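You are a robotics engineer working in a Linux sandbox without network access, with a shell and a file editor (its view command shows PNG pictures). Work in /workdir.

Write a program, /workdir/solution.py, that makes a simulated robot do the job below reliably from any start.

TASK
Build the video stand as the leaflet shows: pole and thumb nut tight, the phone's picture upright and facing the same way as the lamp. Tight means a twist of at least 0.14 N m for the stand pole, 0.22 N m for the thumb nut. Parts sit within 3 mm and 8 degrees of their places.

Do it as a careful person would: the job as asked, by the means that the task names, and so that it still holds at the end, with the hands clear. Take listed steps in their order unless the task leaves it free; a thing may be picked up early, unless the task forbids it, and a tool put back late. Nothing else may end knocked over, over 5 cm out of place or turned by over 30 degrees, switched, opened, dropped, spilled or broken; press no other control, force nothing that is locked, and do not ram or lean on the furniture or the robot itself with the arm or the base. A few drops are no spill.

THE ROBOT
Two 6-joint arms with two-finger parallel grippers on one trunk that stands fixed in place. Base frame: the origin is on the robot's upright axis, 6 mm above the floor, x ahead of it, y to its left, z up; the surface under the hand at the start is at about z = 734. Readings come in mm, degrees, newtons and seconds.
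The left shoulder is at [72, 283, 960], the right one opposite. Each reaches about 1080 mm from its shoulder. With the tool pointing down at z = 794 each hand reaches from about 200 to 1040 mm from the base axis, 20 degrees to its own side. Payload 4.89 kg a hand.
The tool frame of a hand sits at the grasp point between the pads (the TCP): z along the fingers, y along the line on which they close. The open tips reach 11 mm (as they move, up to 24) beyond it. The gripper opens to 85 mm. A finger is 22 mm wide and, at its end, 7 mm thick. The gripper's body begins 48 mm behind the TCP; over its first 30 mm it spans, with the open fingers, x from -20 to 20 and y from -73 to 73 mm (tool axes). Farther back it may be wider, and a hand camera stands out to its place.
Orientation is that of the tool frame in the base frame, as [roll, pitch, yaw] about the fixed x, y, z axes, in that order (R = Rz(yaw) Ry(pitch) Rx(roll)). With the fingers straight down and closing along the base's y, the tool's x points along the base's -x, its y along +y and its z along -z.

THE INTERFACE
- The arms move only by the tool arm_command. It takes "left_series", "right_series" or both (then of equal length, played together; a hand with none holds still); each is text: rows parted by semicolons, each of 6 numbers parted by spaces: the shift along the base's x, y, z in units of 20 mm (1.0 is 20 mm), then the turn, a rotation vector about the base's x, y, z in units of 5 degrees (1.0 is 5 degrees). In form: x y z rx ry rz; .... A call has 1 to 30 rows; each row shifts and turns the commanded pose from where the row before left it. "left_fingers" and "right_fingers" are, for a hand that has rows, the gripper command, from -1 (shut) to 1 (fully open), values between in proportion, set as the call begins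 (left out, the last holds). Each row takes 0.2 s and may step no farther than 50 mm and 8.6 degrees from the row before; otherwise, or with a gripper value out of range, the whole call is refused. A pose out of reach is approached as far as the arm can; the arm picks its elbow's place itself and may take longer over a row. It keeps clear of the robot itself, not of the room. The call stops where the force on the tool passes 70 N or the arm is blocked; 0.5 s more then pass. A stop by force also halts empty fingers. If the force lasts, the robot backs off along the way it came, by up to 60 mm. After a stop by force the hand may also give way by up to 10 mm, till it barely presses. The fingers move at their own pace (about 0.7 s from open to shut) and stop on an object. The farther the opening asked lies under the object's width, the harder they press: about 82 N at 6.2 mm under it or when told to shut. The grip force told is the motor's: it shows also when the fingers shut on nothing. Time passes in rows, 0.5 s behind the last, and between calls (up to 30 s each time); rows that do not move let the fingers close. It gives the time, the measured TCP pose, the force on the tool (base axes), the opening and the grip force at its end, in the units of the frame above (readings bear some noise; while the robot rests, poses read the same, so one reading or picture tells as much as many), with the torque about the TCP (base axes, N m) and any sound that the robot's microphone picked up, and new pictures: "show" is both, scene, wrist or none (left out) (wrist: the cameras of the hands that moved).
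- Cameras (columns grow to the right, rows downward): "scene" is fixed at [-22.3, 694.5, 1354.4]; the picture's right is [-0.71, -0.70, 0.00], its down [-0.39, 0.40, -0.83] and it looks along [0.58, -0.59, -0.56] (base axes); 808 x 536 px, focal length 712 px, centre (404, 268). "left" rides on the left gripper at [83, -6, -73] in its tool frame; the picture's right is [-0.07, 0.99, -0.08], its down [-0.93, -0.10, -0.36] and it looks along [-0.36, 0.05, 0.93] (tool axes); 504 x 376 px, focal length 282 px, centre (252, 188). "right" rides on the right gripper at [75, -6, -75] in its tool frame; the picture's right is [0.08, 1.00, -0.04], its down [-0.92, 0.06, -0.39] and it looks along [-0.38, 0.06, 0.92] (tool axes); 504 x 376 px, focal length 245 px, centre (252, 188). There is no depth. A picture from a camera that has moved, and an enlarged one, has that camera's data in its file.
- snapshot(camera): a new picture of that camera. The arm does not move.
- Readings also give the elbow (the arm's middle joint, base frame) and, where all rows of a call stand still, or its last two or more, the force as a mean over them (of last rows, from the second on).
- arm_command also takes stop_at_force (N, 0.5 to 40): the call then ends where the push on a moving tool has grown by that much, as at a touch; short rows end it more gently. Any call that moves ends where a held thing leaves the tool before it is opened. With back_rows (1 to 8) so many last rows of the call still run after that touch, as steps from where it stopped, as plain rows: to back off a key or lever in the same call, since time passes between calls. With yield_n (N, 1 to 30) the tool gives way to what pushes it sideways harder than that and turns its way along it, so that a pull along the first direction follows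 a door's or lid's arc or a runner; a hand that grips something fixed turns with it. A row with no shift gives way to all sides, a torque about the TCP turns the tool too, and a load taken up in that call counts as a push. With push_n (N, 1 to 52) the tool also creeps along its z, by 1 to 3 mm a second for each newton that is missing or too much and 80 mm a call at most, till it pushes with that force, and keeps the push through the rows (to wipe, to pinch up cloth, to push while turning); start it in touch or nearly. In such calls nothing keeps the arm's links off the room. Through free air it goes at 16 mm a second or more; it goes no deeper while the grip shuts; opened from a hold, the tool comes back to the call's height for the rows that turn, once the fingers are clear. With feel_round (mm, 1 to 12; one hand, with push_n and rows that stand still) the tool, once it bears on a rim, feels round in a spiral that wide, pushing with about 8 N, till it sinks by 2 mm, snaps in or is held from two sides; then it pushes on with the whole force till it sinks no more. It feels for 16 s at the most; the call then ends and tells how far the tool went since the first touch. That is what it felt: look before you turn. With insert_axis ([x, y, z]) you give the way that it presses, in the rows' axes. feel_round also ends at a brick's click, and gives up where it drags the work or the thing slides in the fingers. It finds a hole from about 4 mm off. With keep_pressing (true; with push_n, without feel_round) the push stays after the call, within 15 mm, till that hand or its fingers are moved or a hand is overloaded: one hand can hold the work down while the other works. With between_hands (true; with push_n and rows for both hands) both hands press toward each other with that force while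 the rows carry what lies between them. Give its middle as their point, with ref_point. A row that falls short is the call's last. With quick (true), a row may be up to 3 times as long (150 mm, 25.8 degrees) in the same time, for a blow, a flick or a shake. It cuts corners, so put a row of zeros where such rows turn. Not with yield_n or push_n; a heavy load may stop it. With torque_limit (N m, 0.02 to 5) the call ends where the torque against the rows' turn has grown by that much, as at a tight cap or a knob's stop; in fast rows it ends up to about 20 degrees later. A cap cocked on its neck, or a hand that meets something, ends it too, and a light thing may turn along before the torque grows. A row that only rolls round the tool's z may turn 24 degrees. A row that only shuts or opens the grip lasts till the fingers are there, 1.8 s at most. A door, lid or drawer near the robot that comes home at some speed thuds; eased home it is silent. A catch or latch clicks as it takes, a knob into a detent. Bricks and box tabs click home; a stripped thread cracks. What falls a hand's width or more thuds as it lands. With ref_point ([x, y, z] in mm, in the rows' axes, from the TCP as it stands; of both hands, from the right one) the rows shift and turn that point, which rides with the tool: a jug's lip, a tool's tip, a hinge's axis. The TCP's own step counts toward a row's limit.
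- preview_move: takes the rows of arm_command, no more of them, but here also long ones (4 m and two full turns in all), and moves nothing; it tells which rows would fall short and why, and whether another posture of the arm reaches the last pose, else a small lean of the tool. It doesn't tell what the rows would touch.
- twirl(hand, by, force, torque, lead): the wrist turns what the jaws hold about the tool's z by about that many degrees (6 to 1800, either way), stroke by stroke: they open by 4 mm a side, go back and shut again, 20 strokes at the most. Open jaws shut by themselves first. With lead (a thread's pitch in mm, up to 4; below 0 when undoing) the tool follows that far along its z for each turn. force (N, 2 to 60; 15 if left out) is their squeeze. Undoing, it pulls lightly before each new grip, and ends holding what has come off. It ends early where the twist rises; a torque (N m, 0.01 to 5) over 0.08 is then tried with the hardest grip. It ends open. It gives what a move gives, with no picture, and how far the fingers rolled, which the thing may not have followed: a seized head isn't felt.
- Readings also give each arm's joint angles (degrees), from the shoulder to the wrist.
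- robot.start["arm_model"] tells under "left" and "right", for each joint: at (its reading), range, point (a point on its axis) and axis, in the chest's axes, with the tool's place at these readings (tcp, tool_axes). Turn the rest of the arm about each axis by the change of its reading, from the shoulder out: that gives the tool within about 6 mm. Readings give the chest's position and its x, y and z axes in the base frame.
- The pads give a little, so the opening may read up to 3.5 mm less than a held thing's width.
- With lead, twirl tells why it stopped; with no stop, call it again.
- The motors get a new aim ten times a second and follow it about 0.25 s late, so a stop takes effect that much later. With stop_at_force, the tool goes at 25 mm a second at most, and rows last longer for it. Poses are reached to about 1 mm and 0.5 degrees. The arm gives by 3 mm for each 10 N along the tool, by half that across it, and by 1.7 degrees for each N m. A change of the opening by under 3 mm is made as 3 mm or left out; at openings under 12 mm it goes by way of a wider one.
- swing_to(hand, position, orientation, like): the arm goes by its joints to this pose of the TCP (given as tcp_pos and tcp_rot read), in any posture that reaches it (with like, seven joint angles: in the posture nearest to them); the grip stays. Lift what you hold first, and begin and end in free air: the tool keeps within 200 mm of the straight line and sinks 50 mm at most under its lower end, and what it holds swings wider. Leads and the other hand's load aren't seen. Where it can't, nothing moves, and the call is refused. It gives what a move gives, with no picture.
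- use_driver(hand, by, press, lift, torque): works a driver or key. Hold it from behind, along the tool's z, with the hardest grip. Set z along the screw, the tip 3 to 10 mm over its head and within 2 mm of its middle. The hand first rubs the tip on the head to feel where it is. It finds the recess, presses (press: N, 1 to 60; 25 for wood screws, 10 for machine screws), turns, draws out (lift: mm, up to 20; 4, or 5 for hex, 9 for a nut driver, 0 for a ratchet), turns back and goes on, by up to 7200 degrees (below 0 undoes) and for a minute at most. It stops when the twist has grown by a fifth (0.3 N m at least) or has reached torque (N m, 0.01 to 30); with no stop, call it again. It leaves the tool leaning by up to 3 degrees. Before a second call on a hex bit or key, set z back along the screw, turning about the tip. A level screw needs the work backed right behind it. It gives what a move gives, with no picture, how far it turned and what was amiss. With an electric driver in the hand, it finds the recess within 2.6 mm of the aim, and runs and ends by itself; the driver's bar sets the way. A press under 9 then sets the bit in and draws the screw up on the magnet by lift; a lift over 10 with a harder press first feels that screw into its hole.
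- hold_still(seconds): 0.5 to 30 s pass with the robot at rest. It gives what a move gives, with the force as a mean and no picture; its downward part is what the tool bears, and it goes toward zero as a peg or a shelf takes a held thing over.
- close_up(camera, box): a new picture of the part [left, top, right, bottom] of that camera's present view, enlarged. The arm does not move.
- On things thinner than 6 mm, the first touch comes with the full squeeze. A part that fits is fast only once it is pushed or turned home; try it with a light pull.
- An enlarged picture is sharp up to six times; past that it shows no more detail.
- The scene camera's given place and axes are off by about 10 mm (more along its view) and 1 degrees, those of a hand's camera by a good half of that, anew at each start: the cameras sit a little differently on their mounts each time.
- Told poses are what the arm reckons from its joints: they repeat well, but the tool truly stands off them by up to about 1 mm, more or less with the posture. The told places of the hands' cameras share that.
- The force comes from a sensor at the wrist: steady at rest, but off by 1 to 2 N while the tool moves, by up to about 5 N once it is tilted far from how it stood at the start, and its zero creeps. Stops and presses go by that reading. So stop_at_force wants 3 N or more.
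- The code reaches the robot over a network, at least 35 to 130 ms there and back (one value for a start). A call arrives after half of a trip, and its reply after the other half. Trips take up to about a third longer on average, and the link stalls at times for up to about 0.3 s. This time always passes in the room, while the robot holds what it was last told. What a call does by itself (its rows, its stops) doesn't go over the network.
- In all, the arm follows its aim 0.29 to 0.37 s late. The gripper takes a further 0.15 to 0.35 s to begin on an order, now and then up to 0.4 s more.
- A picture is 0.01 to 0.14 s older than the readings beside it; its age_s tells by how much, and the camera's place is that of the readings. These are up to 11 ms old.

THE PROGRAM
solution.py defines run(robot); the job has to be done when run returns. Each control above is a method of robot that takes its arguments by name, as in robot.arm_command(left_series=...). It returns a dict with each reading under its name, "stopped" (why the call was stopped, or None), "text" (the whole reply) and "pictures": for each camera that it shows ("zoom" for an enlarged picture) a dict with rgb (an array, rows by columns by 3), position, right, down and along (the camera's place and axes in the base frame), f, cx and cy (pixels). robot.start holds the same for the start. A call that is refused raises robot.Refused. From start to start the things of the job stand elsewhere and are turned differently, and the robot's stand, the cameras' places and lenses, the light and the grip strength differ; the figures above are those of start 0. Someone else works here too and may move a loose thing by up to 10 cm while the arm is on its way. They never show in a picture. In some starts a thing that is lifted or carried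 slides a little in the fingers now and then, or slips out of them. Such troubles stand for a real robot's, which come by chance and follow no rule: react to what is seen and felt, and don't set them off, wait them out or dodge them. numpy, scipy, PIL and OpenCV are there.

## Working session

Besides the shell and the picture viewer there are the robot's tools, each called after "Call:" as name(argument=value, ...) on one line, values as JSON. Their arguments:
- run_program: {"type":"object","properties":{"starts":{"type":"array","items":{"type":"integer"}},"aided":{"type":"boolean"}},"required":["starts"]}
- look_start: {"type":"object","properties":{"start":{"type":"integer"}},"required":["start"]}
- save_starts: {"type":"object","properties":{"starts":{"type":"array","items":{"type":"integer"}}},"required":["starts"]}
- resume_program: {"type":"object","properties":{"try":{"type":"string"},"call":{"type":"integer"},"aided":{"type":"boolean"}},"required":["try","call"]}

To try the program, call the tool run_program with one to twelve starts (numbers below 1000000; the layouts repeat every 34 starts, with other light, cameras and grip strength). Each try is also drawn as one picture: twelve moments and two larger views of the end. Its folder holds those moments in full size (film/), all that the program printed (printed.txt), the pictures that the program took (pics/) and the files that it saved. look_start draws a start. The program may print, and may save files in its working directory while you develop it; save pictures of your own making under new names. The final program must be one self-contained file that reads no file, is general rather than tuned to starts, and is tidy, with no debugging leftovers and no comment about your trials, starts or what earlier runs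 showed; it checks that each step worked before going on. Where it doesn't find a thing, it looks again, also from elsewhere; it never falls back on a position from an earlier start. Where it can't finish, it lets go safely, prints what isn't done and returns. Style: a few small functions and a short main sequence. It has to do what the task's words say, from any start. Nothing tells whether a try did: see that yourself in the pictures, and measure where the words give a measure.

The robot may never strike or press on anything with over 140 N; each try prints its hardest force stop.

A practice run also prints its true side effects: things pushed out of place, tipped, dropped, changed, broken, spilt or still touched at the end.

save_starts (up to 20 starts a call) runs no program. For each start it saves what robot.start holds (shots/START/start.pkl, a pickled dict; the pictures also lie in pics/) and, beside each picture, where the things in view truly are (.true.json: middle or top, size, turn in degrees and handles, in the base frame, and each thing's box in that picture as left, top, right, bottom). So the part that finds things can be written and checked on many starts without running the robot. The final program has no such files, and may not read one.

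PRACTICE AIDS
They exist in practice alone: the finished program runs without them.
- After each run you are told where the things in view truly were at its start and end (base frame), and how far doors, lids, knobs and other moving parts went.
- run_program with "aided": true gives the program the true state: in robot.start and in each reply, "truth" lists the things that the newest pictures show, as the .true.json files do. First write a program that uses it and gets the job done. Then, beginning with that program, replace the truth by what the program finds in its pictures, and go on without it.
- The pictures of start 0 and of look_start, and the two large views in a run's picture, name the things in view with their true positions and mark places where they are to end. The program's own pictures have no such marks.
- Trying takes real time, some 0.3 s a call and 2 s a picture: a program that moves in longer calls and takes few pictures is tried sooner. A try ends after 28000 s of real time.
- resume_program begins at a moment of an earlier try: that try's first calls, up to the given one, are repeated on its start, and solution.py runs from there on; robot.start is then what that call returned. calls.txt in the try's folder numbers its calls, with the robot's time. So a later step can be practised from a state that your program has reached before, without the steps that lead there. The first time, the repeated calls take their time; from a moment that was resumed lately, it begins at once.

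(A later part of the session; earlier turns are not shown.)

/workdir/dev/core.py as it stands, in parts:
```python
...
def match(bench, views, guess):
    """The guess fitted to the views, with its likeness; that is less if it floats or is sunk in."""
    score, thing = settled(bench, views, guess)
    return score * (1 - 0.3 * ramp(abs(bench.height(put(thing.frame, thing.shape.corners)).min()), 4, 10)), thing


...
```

View /workdir/runs/071_start27/film.png

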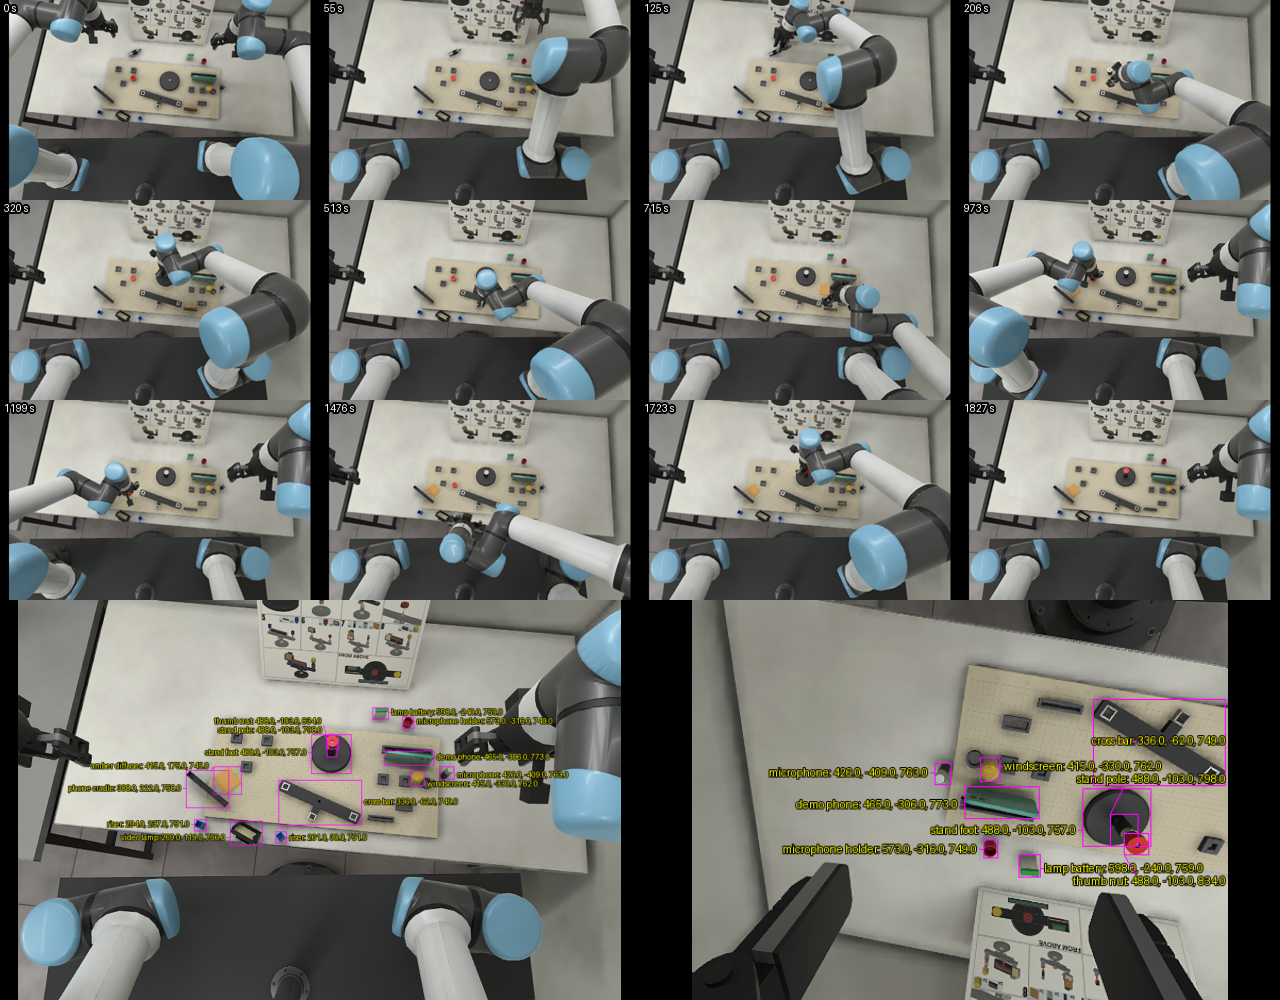

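```bash
cd /workdir && cat > tools/lg.sh <<'EOF'
#!/bin/bash
# lg.sh RUNDIR from to [pattern to keep among fit lines]
grep -v "STATE\| pull \|sweep" /workdir/runs/$1/printed.txt | awk -v a=$2 -v z=$3 -v k="${4:-NONE}" '{ if (match($0,/\|c[0-9]+\]/)) n=substr($0,RSTART+2,RLENGTH-3)+0; if (n>=a && n<=z && ($0 !~ / fit / || $0 ~ k)) print }' | sed 's/^\[ *[0-9]*| *[0-9]*|//; s/ F \[.*open/ open/; s/  */ /g; s/\.0\b//g' | cut -c1-130
EOF
chmod +x tools/lg.sh; tools/lg.sh 071_start18 318 640 | grep -v "held\|lowered"; echo; tools/lg.sh 071_start12 1000 1225 | grep -v "held\|lowered"
```

```text
c321] DROP lamp's riser from 45
c323] TRUE riser [360, -337, 748] y-22 t90 [738, 758];
Trying again: dropped riser.
c336] sight lamp's riser 2 views [ 1.7 4.9 -4.3 0. -51.3]
c342] sight microphone holder 2 views [-0.1 0.5 0.1 -1.4 0. ]
c343] grasp microphone holder right cost 0.2 w 27.2 lean 0/0 err [-0.1 0.5 0.1 -1.4 0. ]
c352] set_down microphone holder [ 498. -110.1 749. ] tilt 0
c354] DROP microphone holder from 94
c356] TRUE holder [423, -363, 751] y83 t58 [731, 772];
Trying again: dropped older.
c369] sight lamp's riser 2 views [-0.2 -0.3 -0.1 0. 0.5]
c369] shove lamp's riser right lean 0 [-30. 0.2 0. ] [-0.2 -0.3 -0.1 0. 0.5]
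c378] err lamp's riser [ 0.8 -3.2 -0.1 0. 0.5] tilt 90.5 [738, 758]
c386] sight lamp's riser 2 views [ 0.9 0.2 -0.5 0. 0.5]
c386] shove lamp's riser left lean 0 [30. -0.2 0. ] [ 0.9 0.2 -0.5 0. 0.5]
c396] err lamp's riser [ 0.8 0.9 -0.5 0. 0.5] tilt 90.5 [738, 758]
c403] sight lamp's riser 2 views [ 0.5 0.6 -0. 0. 0.5]
c403] grasp lamp's riser right cost 4.8 w 19.4 lean 15/15 err [ 0.5 0.6 -0. 0. 0.5]
c414] set_down lamp's riser [363.8 88.1 759. ] tilt 90
c435] sight lamp's riser 2 views [ 0.3 -1.5 -0.7 0. 0.5]
c435] grasp lamp's riser left cost 7.9 w 19.4 lean 45/45 err [ 0.3 -1.5 -0.7 0. 0.5]
The lamp's riser is in its place.
c471] ===== microphone's riser
c485] sight microphone's riser 2 views [ 0.2 -0.8 0.4 0.7 0. ]
c485] grasp microphone's riser left cost 1.1 w 19.4 lean 0/0 err [ 0.2 -0.8 0.4 0.7 0. ]
c496] DROP microphone's riser from 146
c498] TRUE riser [533, -38, 846] y-34 t90 [837, 856];
Trying again: dropped riser.
c511] sight microphone's riser 2 views LOST
c557] sight microphone's riser 2 views LOST

c1008] sight amber diffuser 2 views [-0.8 -0.5 0.8 0. 0.4]
c1008] grasp amber diffuser right cost 7.3 w 54.9 lean 16/16 err [-0.8 -0.5 0.8 0. 0.4]
Trying again: the fingers missed the amber diffuser.
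c1036] sight amber diffuser 2 views [-0.7 -0.3 0.9 0. 0.4]
c1036] grasp amber diffuser right cost 7.3 w 54.9 lean 16/16 err [-0.7 -0.3 0.9 0. 0.4]
Trying again: the fingers missed the amber diffuser.
c1065] sight amber diffuser 2 views [-0.6 -0.4 0.6 0. 0.4]
c1065] shove amber diffuser left lean 0 [-8.5 28.8 0. ] [-0.6 -0.4 0.6 0. 0.4]
c1076] err amber diffuser [-8. 1.7 0.6 0. -0.6] tilt 74.4 [755, 771]
c1083] sight amber diffuser 2 views [-1. 0.1 0.3 0. -0.6]
c1089] sight lamp battery 2 views [-0.3 0.4 0.2 -1.4 0. ]
c1089] grasp lamp battery right cost 1.1 w 34.1 lean 0/0 err [-0.3 0.4 0.2 -1.4 0. ]
c1098] DROP lamp battery from 52
c1100] TRUE attery [601, -119, 783] y-56 t0 [755, 811];
Trying again: dropped ttery.
c1116] sight amber diffuser 2 views [-1. 0.2 -0. 0. -0.6]
c1122] sight lamp battery 2 views [-0.6 0.3 0.1 -0.6 0.3]
c1122] grasp lamp battery right cost 1 w 34.1 lean 0/0 err [-0.6 0.3 0.1 -0.6 0.3]
c1133] set_down lamp battery [629.1 -39.9 754.4] tilt 0
c1151] sight amber diffuser 2 views [-1. 0.1 0.3 0. -0.6]
c1157] sight lamp battery 2 views [-1. 0.2 0.4 0.2 0.3]
c1158] grasp lamp battery left cost 0.5 w 34.1 lean 0/0 err [-1. 0.2 0.4 0.2 0.3]
c1169] set_down lamp battery [500.6 194.8 754.1] tilt 0
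c1187] sight amber diffuser 2 views [-1. 0.1 0.1 0. -0.6]
c1187] shove amber diffuser left lean 0 [10. 28.3 0. ] [-1. 0.1 0.1 0. -0.6]
c1199] err amber diffuser [ -1.6 -1.4 1.1 0. -12.6] tilt 74.4 [755, 769]
c1206] sight amber diffuser 2 views [-0.5 0.3 0.1 0. -0.1]
c1206] shove amber diffuser left lean 60 [60. -1.6 0. ] [-0.5 0.3 0.1 0. -0.1]
c1217] err amber diffuser [10.1 -0.2 6.1 0. -3.1] tilt 86.9 [755, 758]
c1223] sight amber diffuser 2 views [-0.5 0.7 0.7 0. -0.4]
Trying again: the amber diffuser can't be taken the way it has to go in.
```

```bash
cd /workdir; cat build.sh; wc -l src/*.py; cat src/a_geometry.py src/b_parts.py
```

```text
#!/bin/bash
# build.sh            -> final program;  build.sh dev [main]  -> with logging hooks (and another main)
cd /workdir
python - "$@" <<'PY'
import sys,glob
files=sorted(glob.glob('src/*.py'))
core="\n\n\n".join(open(f).read().strip("\n") for f in files)+"\n"
open('dev/core.py','w').write(core+"\n\n"+open('dev/hooks.py').read())
out=core
if len(sys.argv)>1:
    for f in ['dev/hooks.py']+[f'dev/{n}.py' for n in sys.argv[2:]]: out+="\n\n"+open(f).read()
open('solution.py','w').write(out)
compile(out,'solution.py','exec')
PY
python -c "import runpy; runpy.run_path('/workdir/solution.py')['run']" || echo BUILD BROKEN
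  198 src/a_geometry.py
  157 src/b_parts.py
  177 src/c_arm.py
  283 src/d_vision.py
  189 src/e_bench.py
  226 src/f_search.py
  199 src/g_plan.py
  249 src/h_handle.py
  193 src/i_main.py
 1871 total
"""Builds the live video stand in the order of its leaflet.

The hand cameras find each part by matching a model of it to their pictures. Grips and paths are chosen for their
clearance, a part is measured again in the hand above its seat, and every step is checked by camera or by force.
Lengths are in mm, angles in degrees and forces in N; a pose is a 4 x 4 matrix, in the base frame unless said.
"""
from contextlib import suppress
from dataclasses import dataclass, replace
from functools import cached_property, lru_cache, partial
from itertools import islice, pairwise, product

import cv2
import numpy as np
from numpy.linalg import inv, norm
from scipy import ndimage
from scipy.spatial import ConvexHull, KDTree
from scipy.spatial.distance import cdist
from scipy.spatial.transform import Rotation


class Setback(Exception):
    """A step did not go as planned."""


# ---------------------------------------------------------------- geometry

X, Y, Z = np.eye(3)


def pose(shift=(0, 0, 0), turn=(0, 0, 0)):
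    matrix = np.eye(4)
    matrix[:3, :3] = cv2.Rodrigues(np.radians(turn))[0]
    matrix[:3, 3] = shift
    return matrix


def put(frame, points):
    return points @ frame[:3, :3].T + frame[:3, 3]


def unit(vectors):
    return vectors / (norm(vectors, axis=-1, keepdims=True) + 1e-12)


def turn_between(start, end):
    """The rotation vector that turns one pose into the other."""
    return Rotation.from_matrix(end[:3, :3] @ start[:3, :3].T).as_rotvec(degrees=True)


def angle_between(a, b):
    return np.degrees(np.arccos(np.clip(unit(a) @ unit(b), -1, 1)))


def alike(a, b, distance, angle):
    return norm(a[:3, 3] - b[:3, 3]) < distance and norm(turn_between(a, b)) < angle


def heading(frame):
    return np.degrees(np.arctan2(frame[1, 0], frame[0, 0]))


def turned(frame, turn, pivot):
    return pose(pivot, turn) @ pose(-pivot) @ frame


def line(start, end, step=45):
    """Poses on the straight way to the end, each within one row of the one before."""
    shift, turn = end[:3, 3] - start[:3, 3], turn_between(start, end)
    count = int(max(norm(shift) / step, norm(turn) / 8)) + 1
    return [pose(shift * t) @ turned(start, turn * t, start[:3, 3]) for t in np.arange(1, count + 1) / count]


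def in_rows(stations):
    """A path through the stations in as few rows as the arm takes."""
    kept = [stations[0]]
    for here, after in pairwise(stations[1:]):
        if len(line(kept[-1], after)) > 2:
            kept.append(here)
    return [tool for a, b in pairwise(kept + stations[-1:]) for tool in line(a, b)]


def best_first(scored):
    return sorted(scored, key=lambda item: -item[0])


def first_of(results):
    return next(filter(None, results), None)


def extent(points):
    return norm(np.ptp(points, axis=0))


def thinned(items, most):
    return items if len(items) <= most else items[np.linspace(0, len(items) - 1, most).astype(int)]


def box(x, y, z, at=(0, 0)):
    """The corners of a box; x and y are half widths or ranges, z is a range."""
    spans = [(-span, span) if np.isscalar(span) else span for span in (x, y, z)]
    return np.array(list(product(*spans)), float) + (*at, 0)


def rod(*rings, at=(0, 0)):
    """The corners of a round body, from rings of (radius, height)."""
    a = np.linspace(0, 2 * np.pi, 4 * int(2.5 * np.sqrt(rings[0][0])), endpoint=False)
    return np.vstack([np.c_[r * np.cos(a), r * np.sin(a), z + 0 * a] for r, z in rings]) + (*at, 0)


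def patch(x, y, z, at=(0, 0)):
    return box(x, y, (z - 0.01, z + 0.02), at)


def spot(radius, z, at=(0, 0)):
    return rod((radius, z - 0.01), (radius, z + 0.02), at=at)


class Shape:
    """A body made of convex solids, each given as (colour, corners)."""

    def __init__(self, *solids):
        self.colours = [colour for colour, _ in solids]
        self.hulls = [ConvexHull(corners) for _, corners in solids]
        self.steps = [np.clip(np.ptp(corners, axis=0).max() / 60, 1.5, 6) for _, corners in solids]
        planes = [np.unique(hull.equations.round(5), axis=0) for hull in self.hulls]
        self.planes = np.vstack(planes)
        self.firsts = np.cumsum([0] + [len(p) for p in planes[:-1]])
        self.corners = np.vstack([corners for _, corners in solids])
        self.middle = (self.corners.min(0) + self.corners.max(0)) / 2
        self.radius = norm(self.corners - self.middle, axis=1).max()

    @cached_property
    def edges(self):
        """Samples along the edges: points, tangents, the normals of the two faces that meet there, and colours."""
        samples = []
        for hull, step, colour in zip(self.hulls, self.steps, self.colours):
            for (face, k), other in np.ndenumerate(hull.neighbors):
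                normals = hull.equations[[face, other], :3]
                a, b = hull.points[np.delete(hull.simplices[face], k)]
                if other > face and normals[0] @ normals[1] < 0.9999 and norm(b - a) > 0.3:
                    count = max(1, round(norm(b - a) / step))
                    samples += [(a + (b - a) * (i + 0.5) / count, unit(b - a), *normals, colour) for i in range(count)]
        return [np.array(column) for column in zip(*samples)]

    @cached_property
    def skin(self):
        """Samples of the outer faces: points, normals and colours."""
        random, samples, colours = np.random.default_rng(0), [], []
        for hull, step, colour in zip(self.hulls, self.steps, self.colours):
            a, b, c = hull.points[hull.simplices.T]
            areas = norm(np.cross(b - a, c - a), axis=1)
            faces = random.choice(len(areas), int(hull.area / step ** 2 / 3), p=areas / areas.sum())
            points = np.einsum("nk,nkj->nj", random.dirichlet((1, 1, 1), len(faces)), hull.points[hull.simplices[faces]])
            samples.append(np.c_[points, hull.equations[faces, :3]])
            colours += [colour] * len(faces)
        points, normals = np.hsplit(np.vstack(samples), 2)
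        outer = self.gap(points + 0.005 * normals) > 0
        return points[outer], normals[outer], np.array(colours)[outer]

    @cached_property
    def cloud(self):
        """Evenly spread points that stand for the body in clearance checks."""
        points = np.vstack([self.corners, self.edges[0], self.skin[0]])
        return points[np.unique((points / 3).round(), axis=0, return_index=True)[1]]

    def gap(self, points):
        """How far each point lies outside the body."""
        heights = self.planes[:, :3] @ points.T + self.planes[:, 3:]
        return np.min([rows.max(0) for rows in np.split(heights, self.firsts[1:])], axis=0)

    def hides(self, points, eye):
        """Whether the body lies between each point and the eye; the eye's own housing does not count."""
        near = points @ self.planes[:, :3].T + self.planes[:, 3]
        drop = near - (self.planes[:, :3] @ eye + self.planes[:, 3]) + 1e-9
        crossing = near / drop
        enters = np.maximum.reduceat(np.where(drop > 0, crossing, 0), self.firsts, axis=1)
        leaves = np.minimum.reduceat(np.where(drop < 0, crossing, 1), self.firsts, axis=1)
        return (enters < np.minimum(leaves, 1 - 25 / norm(points - eye, axis=1, keepdims=True))).any(1)

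    def seen_edges(self, eye, most):
        """Points on the edges that show from the eye, the way out across each and, on the outline, the colour within."""
        points, _, left, right, _ = self.edges
        a, b = ((eye - points) * left).sum(1) > 0, ((eye - points) * right).sum(1) > 0
        chosen = thinned(np.flatnonzero((a != b) | (a & ((left * right).sum(1) < 0.6))), most)
        chosen = chosen[~self.hides(points[chosen] + 0.1 * (left[chosen] + right[chosen]), eye)]
        points, tangents, left, right, colours = (column[chosen] for column in self.edges)
        across = unit(np.cross(tangents, points - eye))
        across *= np.sign((across * (left + right)).sum(1, keepdims=True) + 1e-9)
        return points, across, np.where(self.hides(2 * (points + across) - eye, eye), ANY, colours)

    def seen_skin(self, eye, most):
        """Points and colours of the coloured faces that show from the eye."""
        points, normals, colours = self.skin
        facing = thinned(np.flatnonzero(((unit(eye - points) * normals).sum(1) > 0.3) & (colours != ANY)), most)
        facing = facing[~self.hides(points[facing] + 0.1 * normals[facing], eye)]
        return points[facing], colours[facing]


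# ---------------------------------------------------------------- the parts
# Each model has its origin under its middle or peg, z up and -y to the front. All of a set share one size factor.

DARK, PALE, BEIGE, BLUE, RED, YELLOW, GREEN, ANY = range(8)
ROUND = 15      # the step in which a round part's turn about its own axis is tried
BOARD_HALF, BOARD_TOP = np.array([330, 150]), 12
PEG = box(5.9, 5.9, (0, 11))
BAR_SOCKETS = (-105, 0), (105, 0), (0, -48)
BOARD_SOCKETS = (-268, 90), (-178, 90), (-228, 5), (168, 5), (230, 5)


@dataclass(frozen=True)
class Grip:
    point: tuple            # lies between the pads
    width: float
    yaws: tuple             # lines on which the fingers may close; 0 is the part's x
    depths: tuple           # how far the tips may reach past the point, best first
    squeeze: float = 8      # how far under the width the fingers are told to go
    roll: float = 0         # 90 where the fingers close along the part's z instead of its y
    flush: bool = False     # whether they come square to the part's face and feel their way down, to catch a thin edge


@dataclass(frozen=True)
class Kind:
    shape: Shape                # the colour of its first solid is what the search goes by
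    symmetry: int = 360         # the turn about z after which it looks the same
    rests: tuple = ((0, 0),)    # the tilts about x and y in which it lies still
    grips: tuple = ()
    depth: float = 0            # how far it sinks into or over its seat
    torque: float = 0           # the N m from which it is tight, if it has a thread
    twins: tuple = ()           # turns about its middle after which it looks much the same
    crispness: float = 1        # how clearly its edges show


def rounded(x, y, z, radius):
    """A plate in the x-z plane with round corners."""
    cuts = radius * (1 - np.sin(np.radians([0, 30, 60, 90])))
    return np.vstack([box(x - a, y, (z[0] + b, z[1] - b)) for a, b in zip(cuts, cuts[::-1])])


ALL_ROUND = tuple(range(0, 180, ROUND))
ON_ANY_SIDE = (0, 0), (90, 0), (180, 0)

BOARD = Kind(Shape(
    (BEIGE, box(*BOARD_HALF, (0, BOARD_TOP))), (ANY, rod((16, 12), (16, 24), at=(292, 5))),
    (ANY, box(23.5, 11.6, (12, 24), (232, -70))), (ANY, box(72.6, 11.8, (12, 26), (232, 94))),
    (ANY, box(36.5, 7, (12, 24), (168, -110))), *[(ANY, box(15.5, 15.5, (12, 23.5), at)) for at in BOARD_SOCKETS],
    *[(ANY, patch(7.3, 7.3, 23.5, at)) for at in BOARD_SOCKETS]))
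BOARD_OUTLINE = Kind(Shape((BEIGE, np.r_[box(*BOARD_HALF, (5, 11.8)), box(*BOARD_HALF - 0.2, (5, 12))])))
LEAFLET = Kind(Shape(
    (RED, spot(9.7, 0.04, (105.5, 45.4))), (YELLOW, spot(9.7, 0.04, (167.5, 45.4))), (DARK, spot(34.2, 0, (105.5, 45.4))),
    (ANY, box(210, (0, 297), (-2, 0)))), rests=((60, 0),))
FOOT = Kind(Shape(
    (DARK, rod((58, 2), (58, 12), (54, 16))), (ANY, rod((4, 16), (4, 26), (3, 28)))), ROUND)
POLE = Kind(Shape(
    (DARK, rod((13.1, 22), (13.1, 50))), (PALE, rod((13, 0), (13, 22))), (PALE, rod((13, 50), (13, 58), (12, 59))),
    (ANY, rod((4, 59), (4, 80), (3, 81)))), ROUND, ((0, 0), (90, 0)),
    (Grip((0, 0, 38), 26, ALL_ROUND, (12, 6, 2), squeeze=26),), depth=10, torque=0.14)
BAR = Kind(Shape(
    (DARK, rounded(123, (0, 12), (-16, 16), 6)[:, [0, 2, 1]]), (DARK, box(10, (-38, -16), (0, 12))),
    (ANY, box(10, (-58, -38), (0, 12))), (ANY, spot(4.2, 12)),
    *[(ANY, patch(half, half, 12, at)) for at in BAR_SOCKETS for half in (10, 7.2)]),
    grips=tuple(Grip((x, 0, 6), 32, (90,), (4, 2.5)) for x in (26, -26, 45, -45)), depth=22)
NUT = Kind(Shape(
    (RED, rod((15.9, 4), (15.9, 16))), (RED, rod((10, 0), (10, 4))), (ANY, spot(4.3, 16))), ROUND, (*ON_ANY_SIDE, (28, 0)),
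    (Grip((0, 0, 10), 31, ALL_ROUND, (5, 3, 1), squeeze=31),), depth=10, torque=0.22, twins=(X * 180,))
RISER = Kind(Shape(
    (BLUE, box(10, 10, (11, 39.5))), (BLUE, PEG), (ANY, patch(7.25, 7.25, 39.5))), 90, ON_ANY_SIDE,
    (Grip((0, 0, 28), 20, (0, 90), (10, 5, 1)),), depth=11)
CRADLE = Kind(Shape(
    (DARK, box(70.4, 8.55, (11, 31.6))), (DARK, PEG), (DARK, patch(67.8, 6, 31.6))), 180, (*ON_ANY_SIDE, (50, 0), (0, 9)),
    (*[Grip((x, 0, 21.3), 17.1, (90,), (7, 3)) for x in (0, 20, -20)],
     *[Grip((x, 0, 21.3), 20.6, (90,), (6, 2), roll=90) for x in (30, -30, 45, -45)]), depth=11)
HOLDER = Kind(Shape(
    (RED, rod((14, 14), (14, 35), (8, 11))), (ANY, spot(11.9, 35)), (RED, box(5.4, 5.4, (1, 11))),
    (RED, np.r_[box(5.9, 4.9, (1, 11)), box(4.9, 5.9, (1, 11)), box(4.9, 4.9, (0, 11))])), 90, (*ON_ANY_SIDE, (60, 0), (44, 44)),
    (Grip((0, 0, 25), 28, ALL_ROUND, (9, 5, 2)),), depth=11, twins=(Z * 22, Z * 45, Z * 68))
LAMP = Kind(Shape(
    (DARK, box(21, (6, 23.7), (14, 40))), (DARK, box(35, 6, (14, 60))), (DARK, box(35, (-13, 23.7), (11, 14))),
    (DARK, PEG), (DARK, patch(19.6, (7.4, 22.5), 40)), (PALE, box(29.3, (-6.02, -5.99), (17.5, 57.5))),
    *[(DARK, box(4, (-13, -10.5), (14, 60), (x, 0))) for x in (31, -31)],
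    *[(DARK, box(1.7, (-10.5, -6), (14, 58), (x, 0))) for x in (33.3, -33.3)]),
    rests=((0, 0), (21, 0), (-31, 0), (93, 0), (-90, 0), (-131, 0), (180, 0), (0, 21), (0, -21), (0, 90), (0, -90)),
    grips=(Grip((0, 0, 40), 70, (0,), (10, 5, 0)), Grip((0, 0, 52), 12, (90,), (9,)),
           *[Grip((x, 0, 35.5), 49, (90,), (8, 4), roll=90) for x in (20, -20)]), depth=11)
MICROPHONE = Kind(Shape(
    (DARK, rod((10, 1), (10, 44))), (PALE, rod((10, 44), (10, 62), (8, 65)))), ROUND, ON_ANY_SIDE,
    (Grip((0, 0, 48), 20, ALL_ROUND, (10, 5, 1)),), depth=18)
BATTERY = Kind(Shape(
    (GREEN, np.r_[box(17.7, 5, (50, 57)), box(16.7, 6, (50, 57)), box(16.7, 5, (50, 58))]),
    (ANY, np.r_[box(17.7, 5, (0, 50)), box(16.7, 6, (0, 50))])), 180, (*ON_ANY_SIDE, (0, 90)),
    (Grip((0, 0, 46), 35.4, (0,), (6, 2, -1.5)), Grip((0, 0, 46), 12, (90,), (8, -1.5))), depth=24)
DIFFUSER = Kind(Shape(
    (YELLOW, np.r_[box(31, 1.5, (3, 54)), box(28, 1.5, (0, 57))])), 180, ((0, 0), (90, 0)),
    (Grip((0, 0, 51), 3, (90,), (3,)), *[Grip((0, 0, z), 62, (0,), (-2,), squeeze=5, flush=True) for z in (16, 32, 48, 6)],
     *[Grip((x, 0, 28.5), 57, (90,), (-2,), squeeze=5, roll=90, flush=True) for x in (0, 21, -21)]), depth=44)
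WINDSCREEN = Kind(Shape(
    (YELLOW, rod((16.5, 0), (16.5, 29), (13, 34), (6, 37)))), ROUND, (*ON_ANY_SIDE, (28, 0)),
    (Grip((0, 0, 25), 33, ALL_ROUND, (8, 4), squeeze=4),), depth=26, crispness=0.7)
PHONE = Kind(Shape(
    (GREEN, rounded(66, 4.2, (0, 64), 7)), (ANY, box(62, (-4.22, -4.19), (3, 61)))), 360, ((0, 0), (90, 0), (-90, 0)),
    (Grip((0, 0, 50), 8.4, (90,), (10,), squeeze=5), *[Grip((x, 0, 32), 64, (90,), (2.5, 1), roll=90) for x in (40, -40)],
     *[Grip((x, 0, 32), 64, (90,), (8, 6), roll=roll) for x in (0, 40, -40) for roll in (78, 102)]),
    depth=14, twins=(Z * 180,))


@dataclass(eq=False)
class Thing:
    name: str
    kind: Kind
    parent: "Thing" = None      # what it is fitted to
    seat: tuple = None          # where its origin then lies on that
    play: int = 360             # the step of the turns about z in which it may sit there
    pose: np.ndarray = None     # None while its place is not known
    size: float = 1.0
    fitted: bool = False
    misses: int = 0             # how often in a row it has not come along when picked up
    doubted: np.ndarray = np.inf        # where its middle was when it last seemed to have been moved

    @property
    def shape(self):
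        return self.kind.shape

    @property
    def frame(self):
        """Takes points of the model to the base frame."""
        return self.pose * (self.size, self.size, self.size, 1)

    @property
    def middle(self):
        return put(self.frame, self.shape.middle)

    def seats(self):
        """All poses in which it sits properly on its parent."""
        return [self.parent.pose @ pose(np.multiply(self.seat, self.size), Z * turn) for turn in range(0, 360, self.play)]


def kit():
    """The parts in the leaflet's order."""
    foot = Thing("stand foot", FOOT, fitted=True)
    pole = Thing("stand pole", POLE, foot, (0, 0, 18.2), ROUND)
    bar = Thing("cross bar", BAR, pole, (0, 0, 59), ROUND)
    nut = Thing("thumb nut", NUT, pole, (0, 0, 71), ROUND)
    lamp_riser = Thing("lamp's riser", RISER, bar, (*BAR_SOCKETS[0], 1), 90)
    mic_riser = Thing("microphone's riser", RISER, bar, (*BAR_SOCKETS[1], 1), 90)
    cradle = Thing("phone cradle", CRADLE, bar, (*BAR_SOCKETS[2], 1), 180)
    holder = Thing("microphone holder", HOLDER, mic_riser, (0, 0, 28.5), 90)
    lamp = Thing("video lamp", LAMP, lamp_riser, (0, 0, 28.5))
    microphone = Thing("microphone", MICROPHONE, holder, (0, 0, 17), ROUND)
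    diffuser = Thing("amber diffuser", DIFFUSER, lamp, (0, -8.3, 16), 180)
    battery = Thing("lamp battery", BATTERY, lamp, (0, 15, 16), 180)
    windscreen = Thing("windscreen", WINDSCREEN, microphone, (0, 0, 38.5), ROUND)
    phone = Thing("demo phone", PHONE, cradle, (0, 0, 17.6))
    return [foot, pole, bar, nut, lamp_riser, mic_riser, cradle, holder, lamp, microphone, diffuser, battery,
            windscreen, phone]
```

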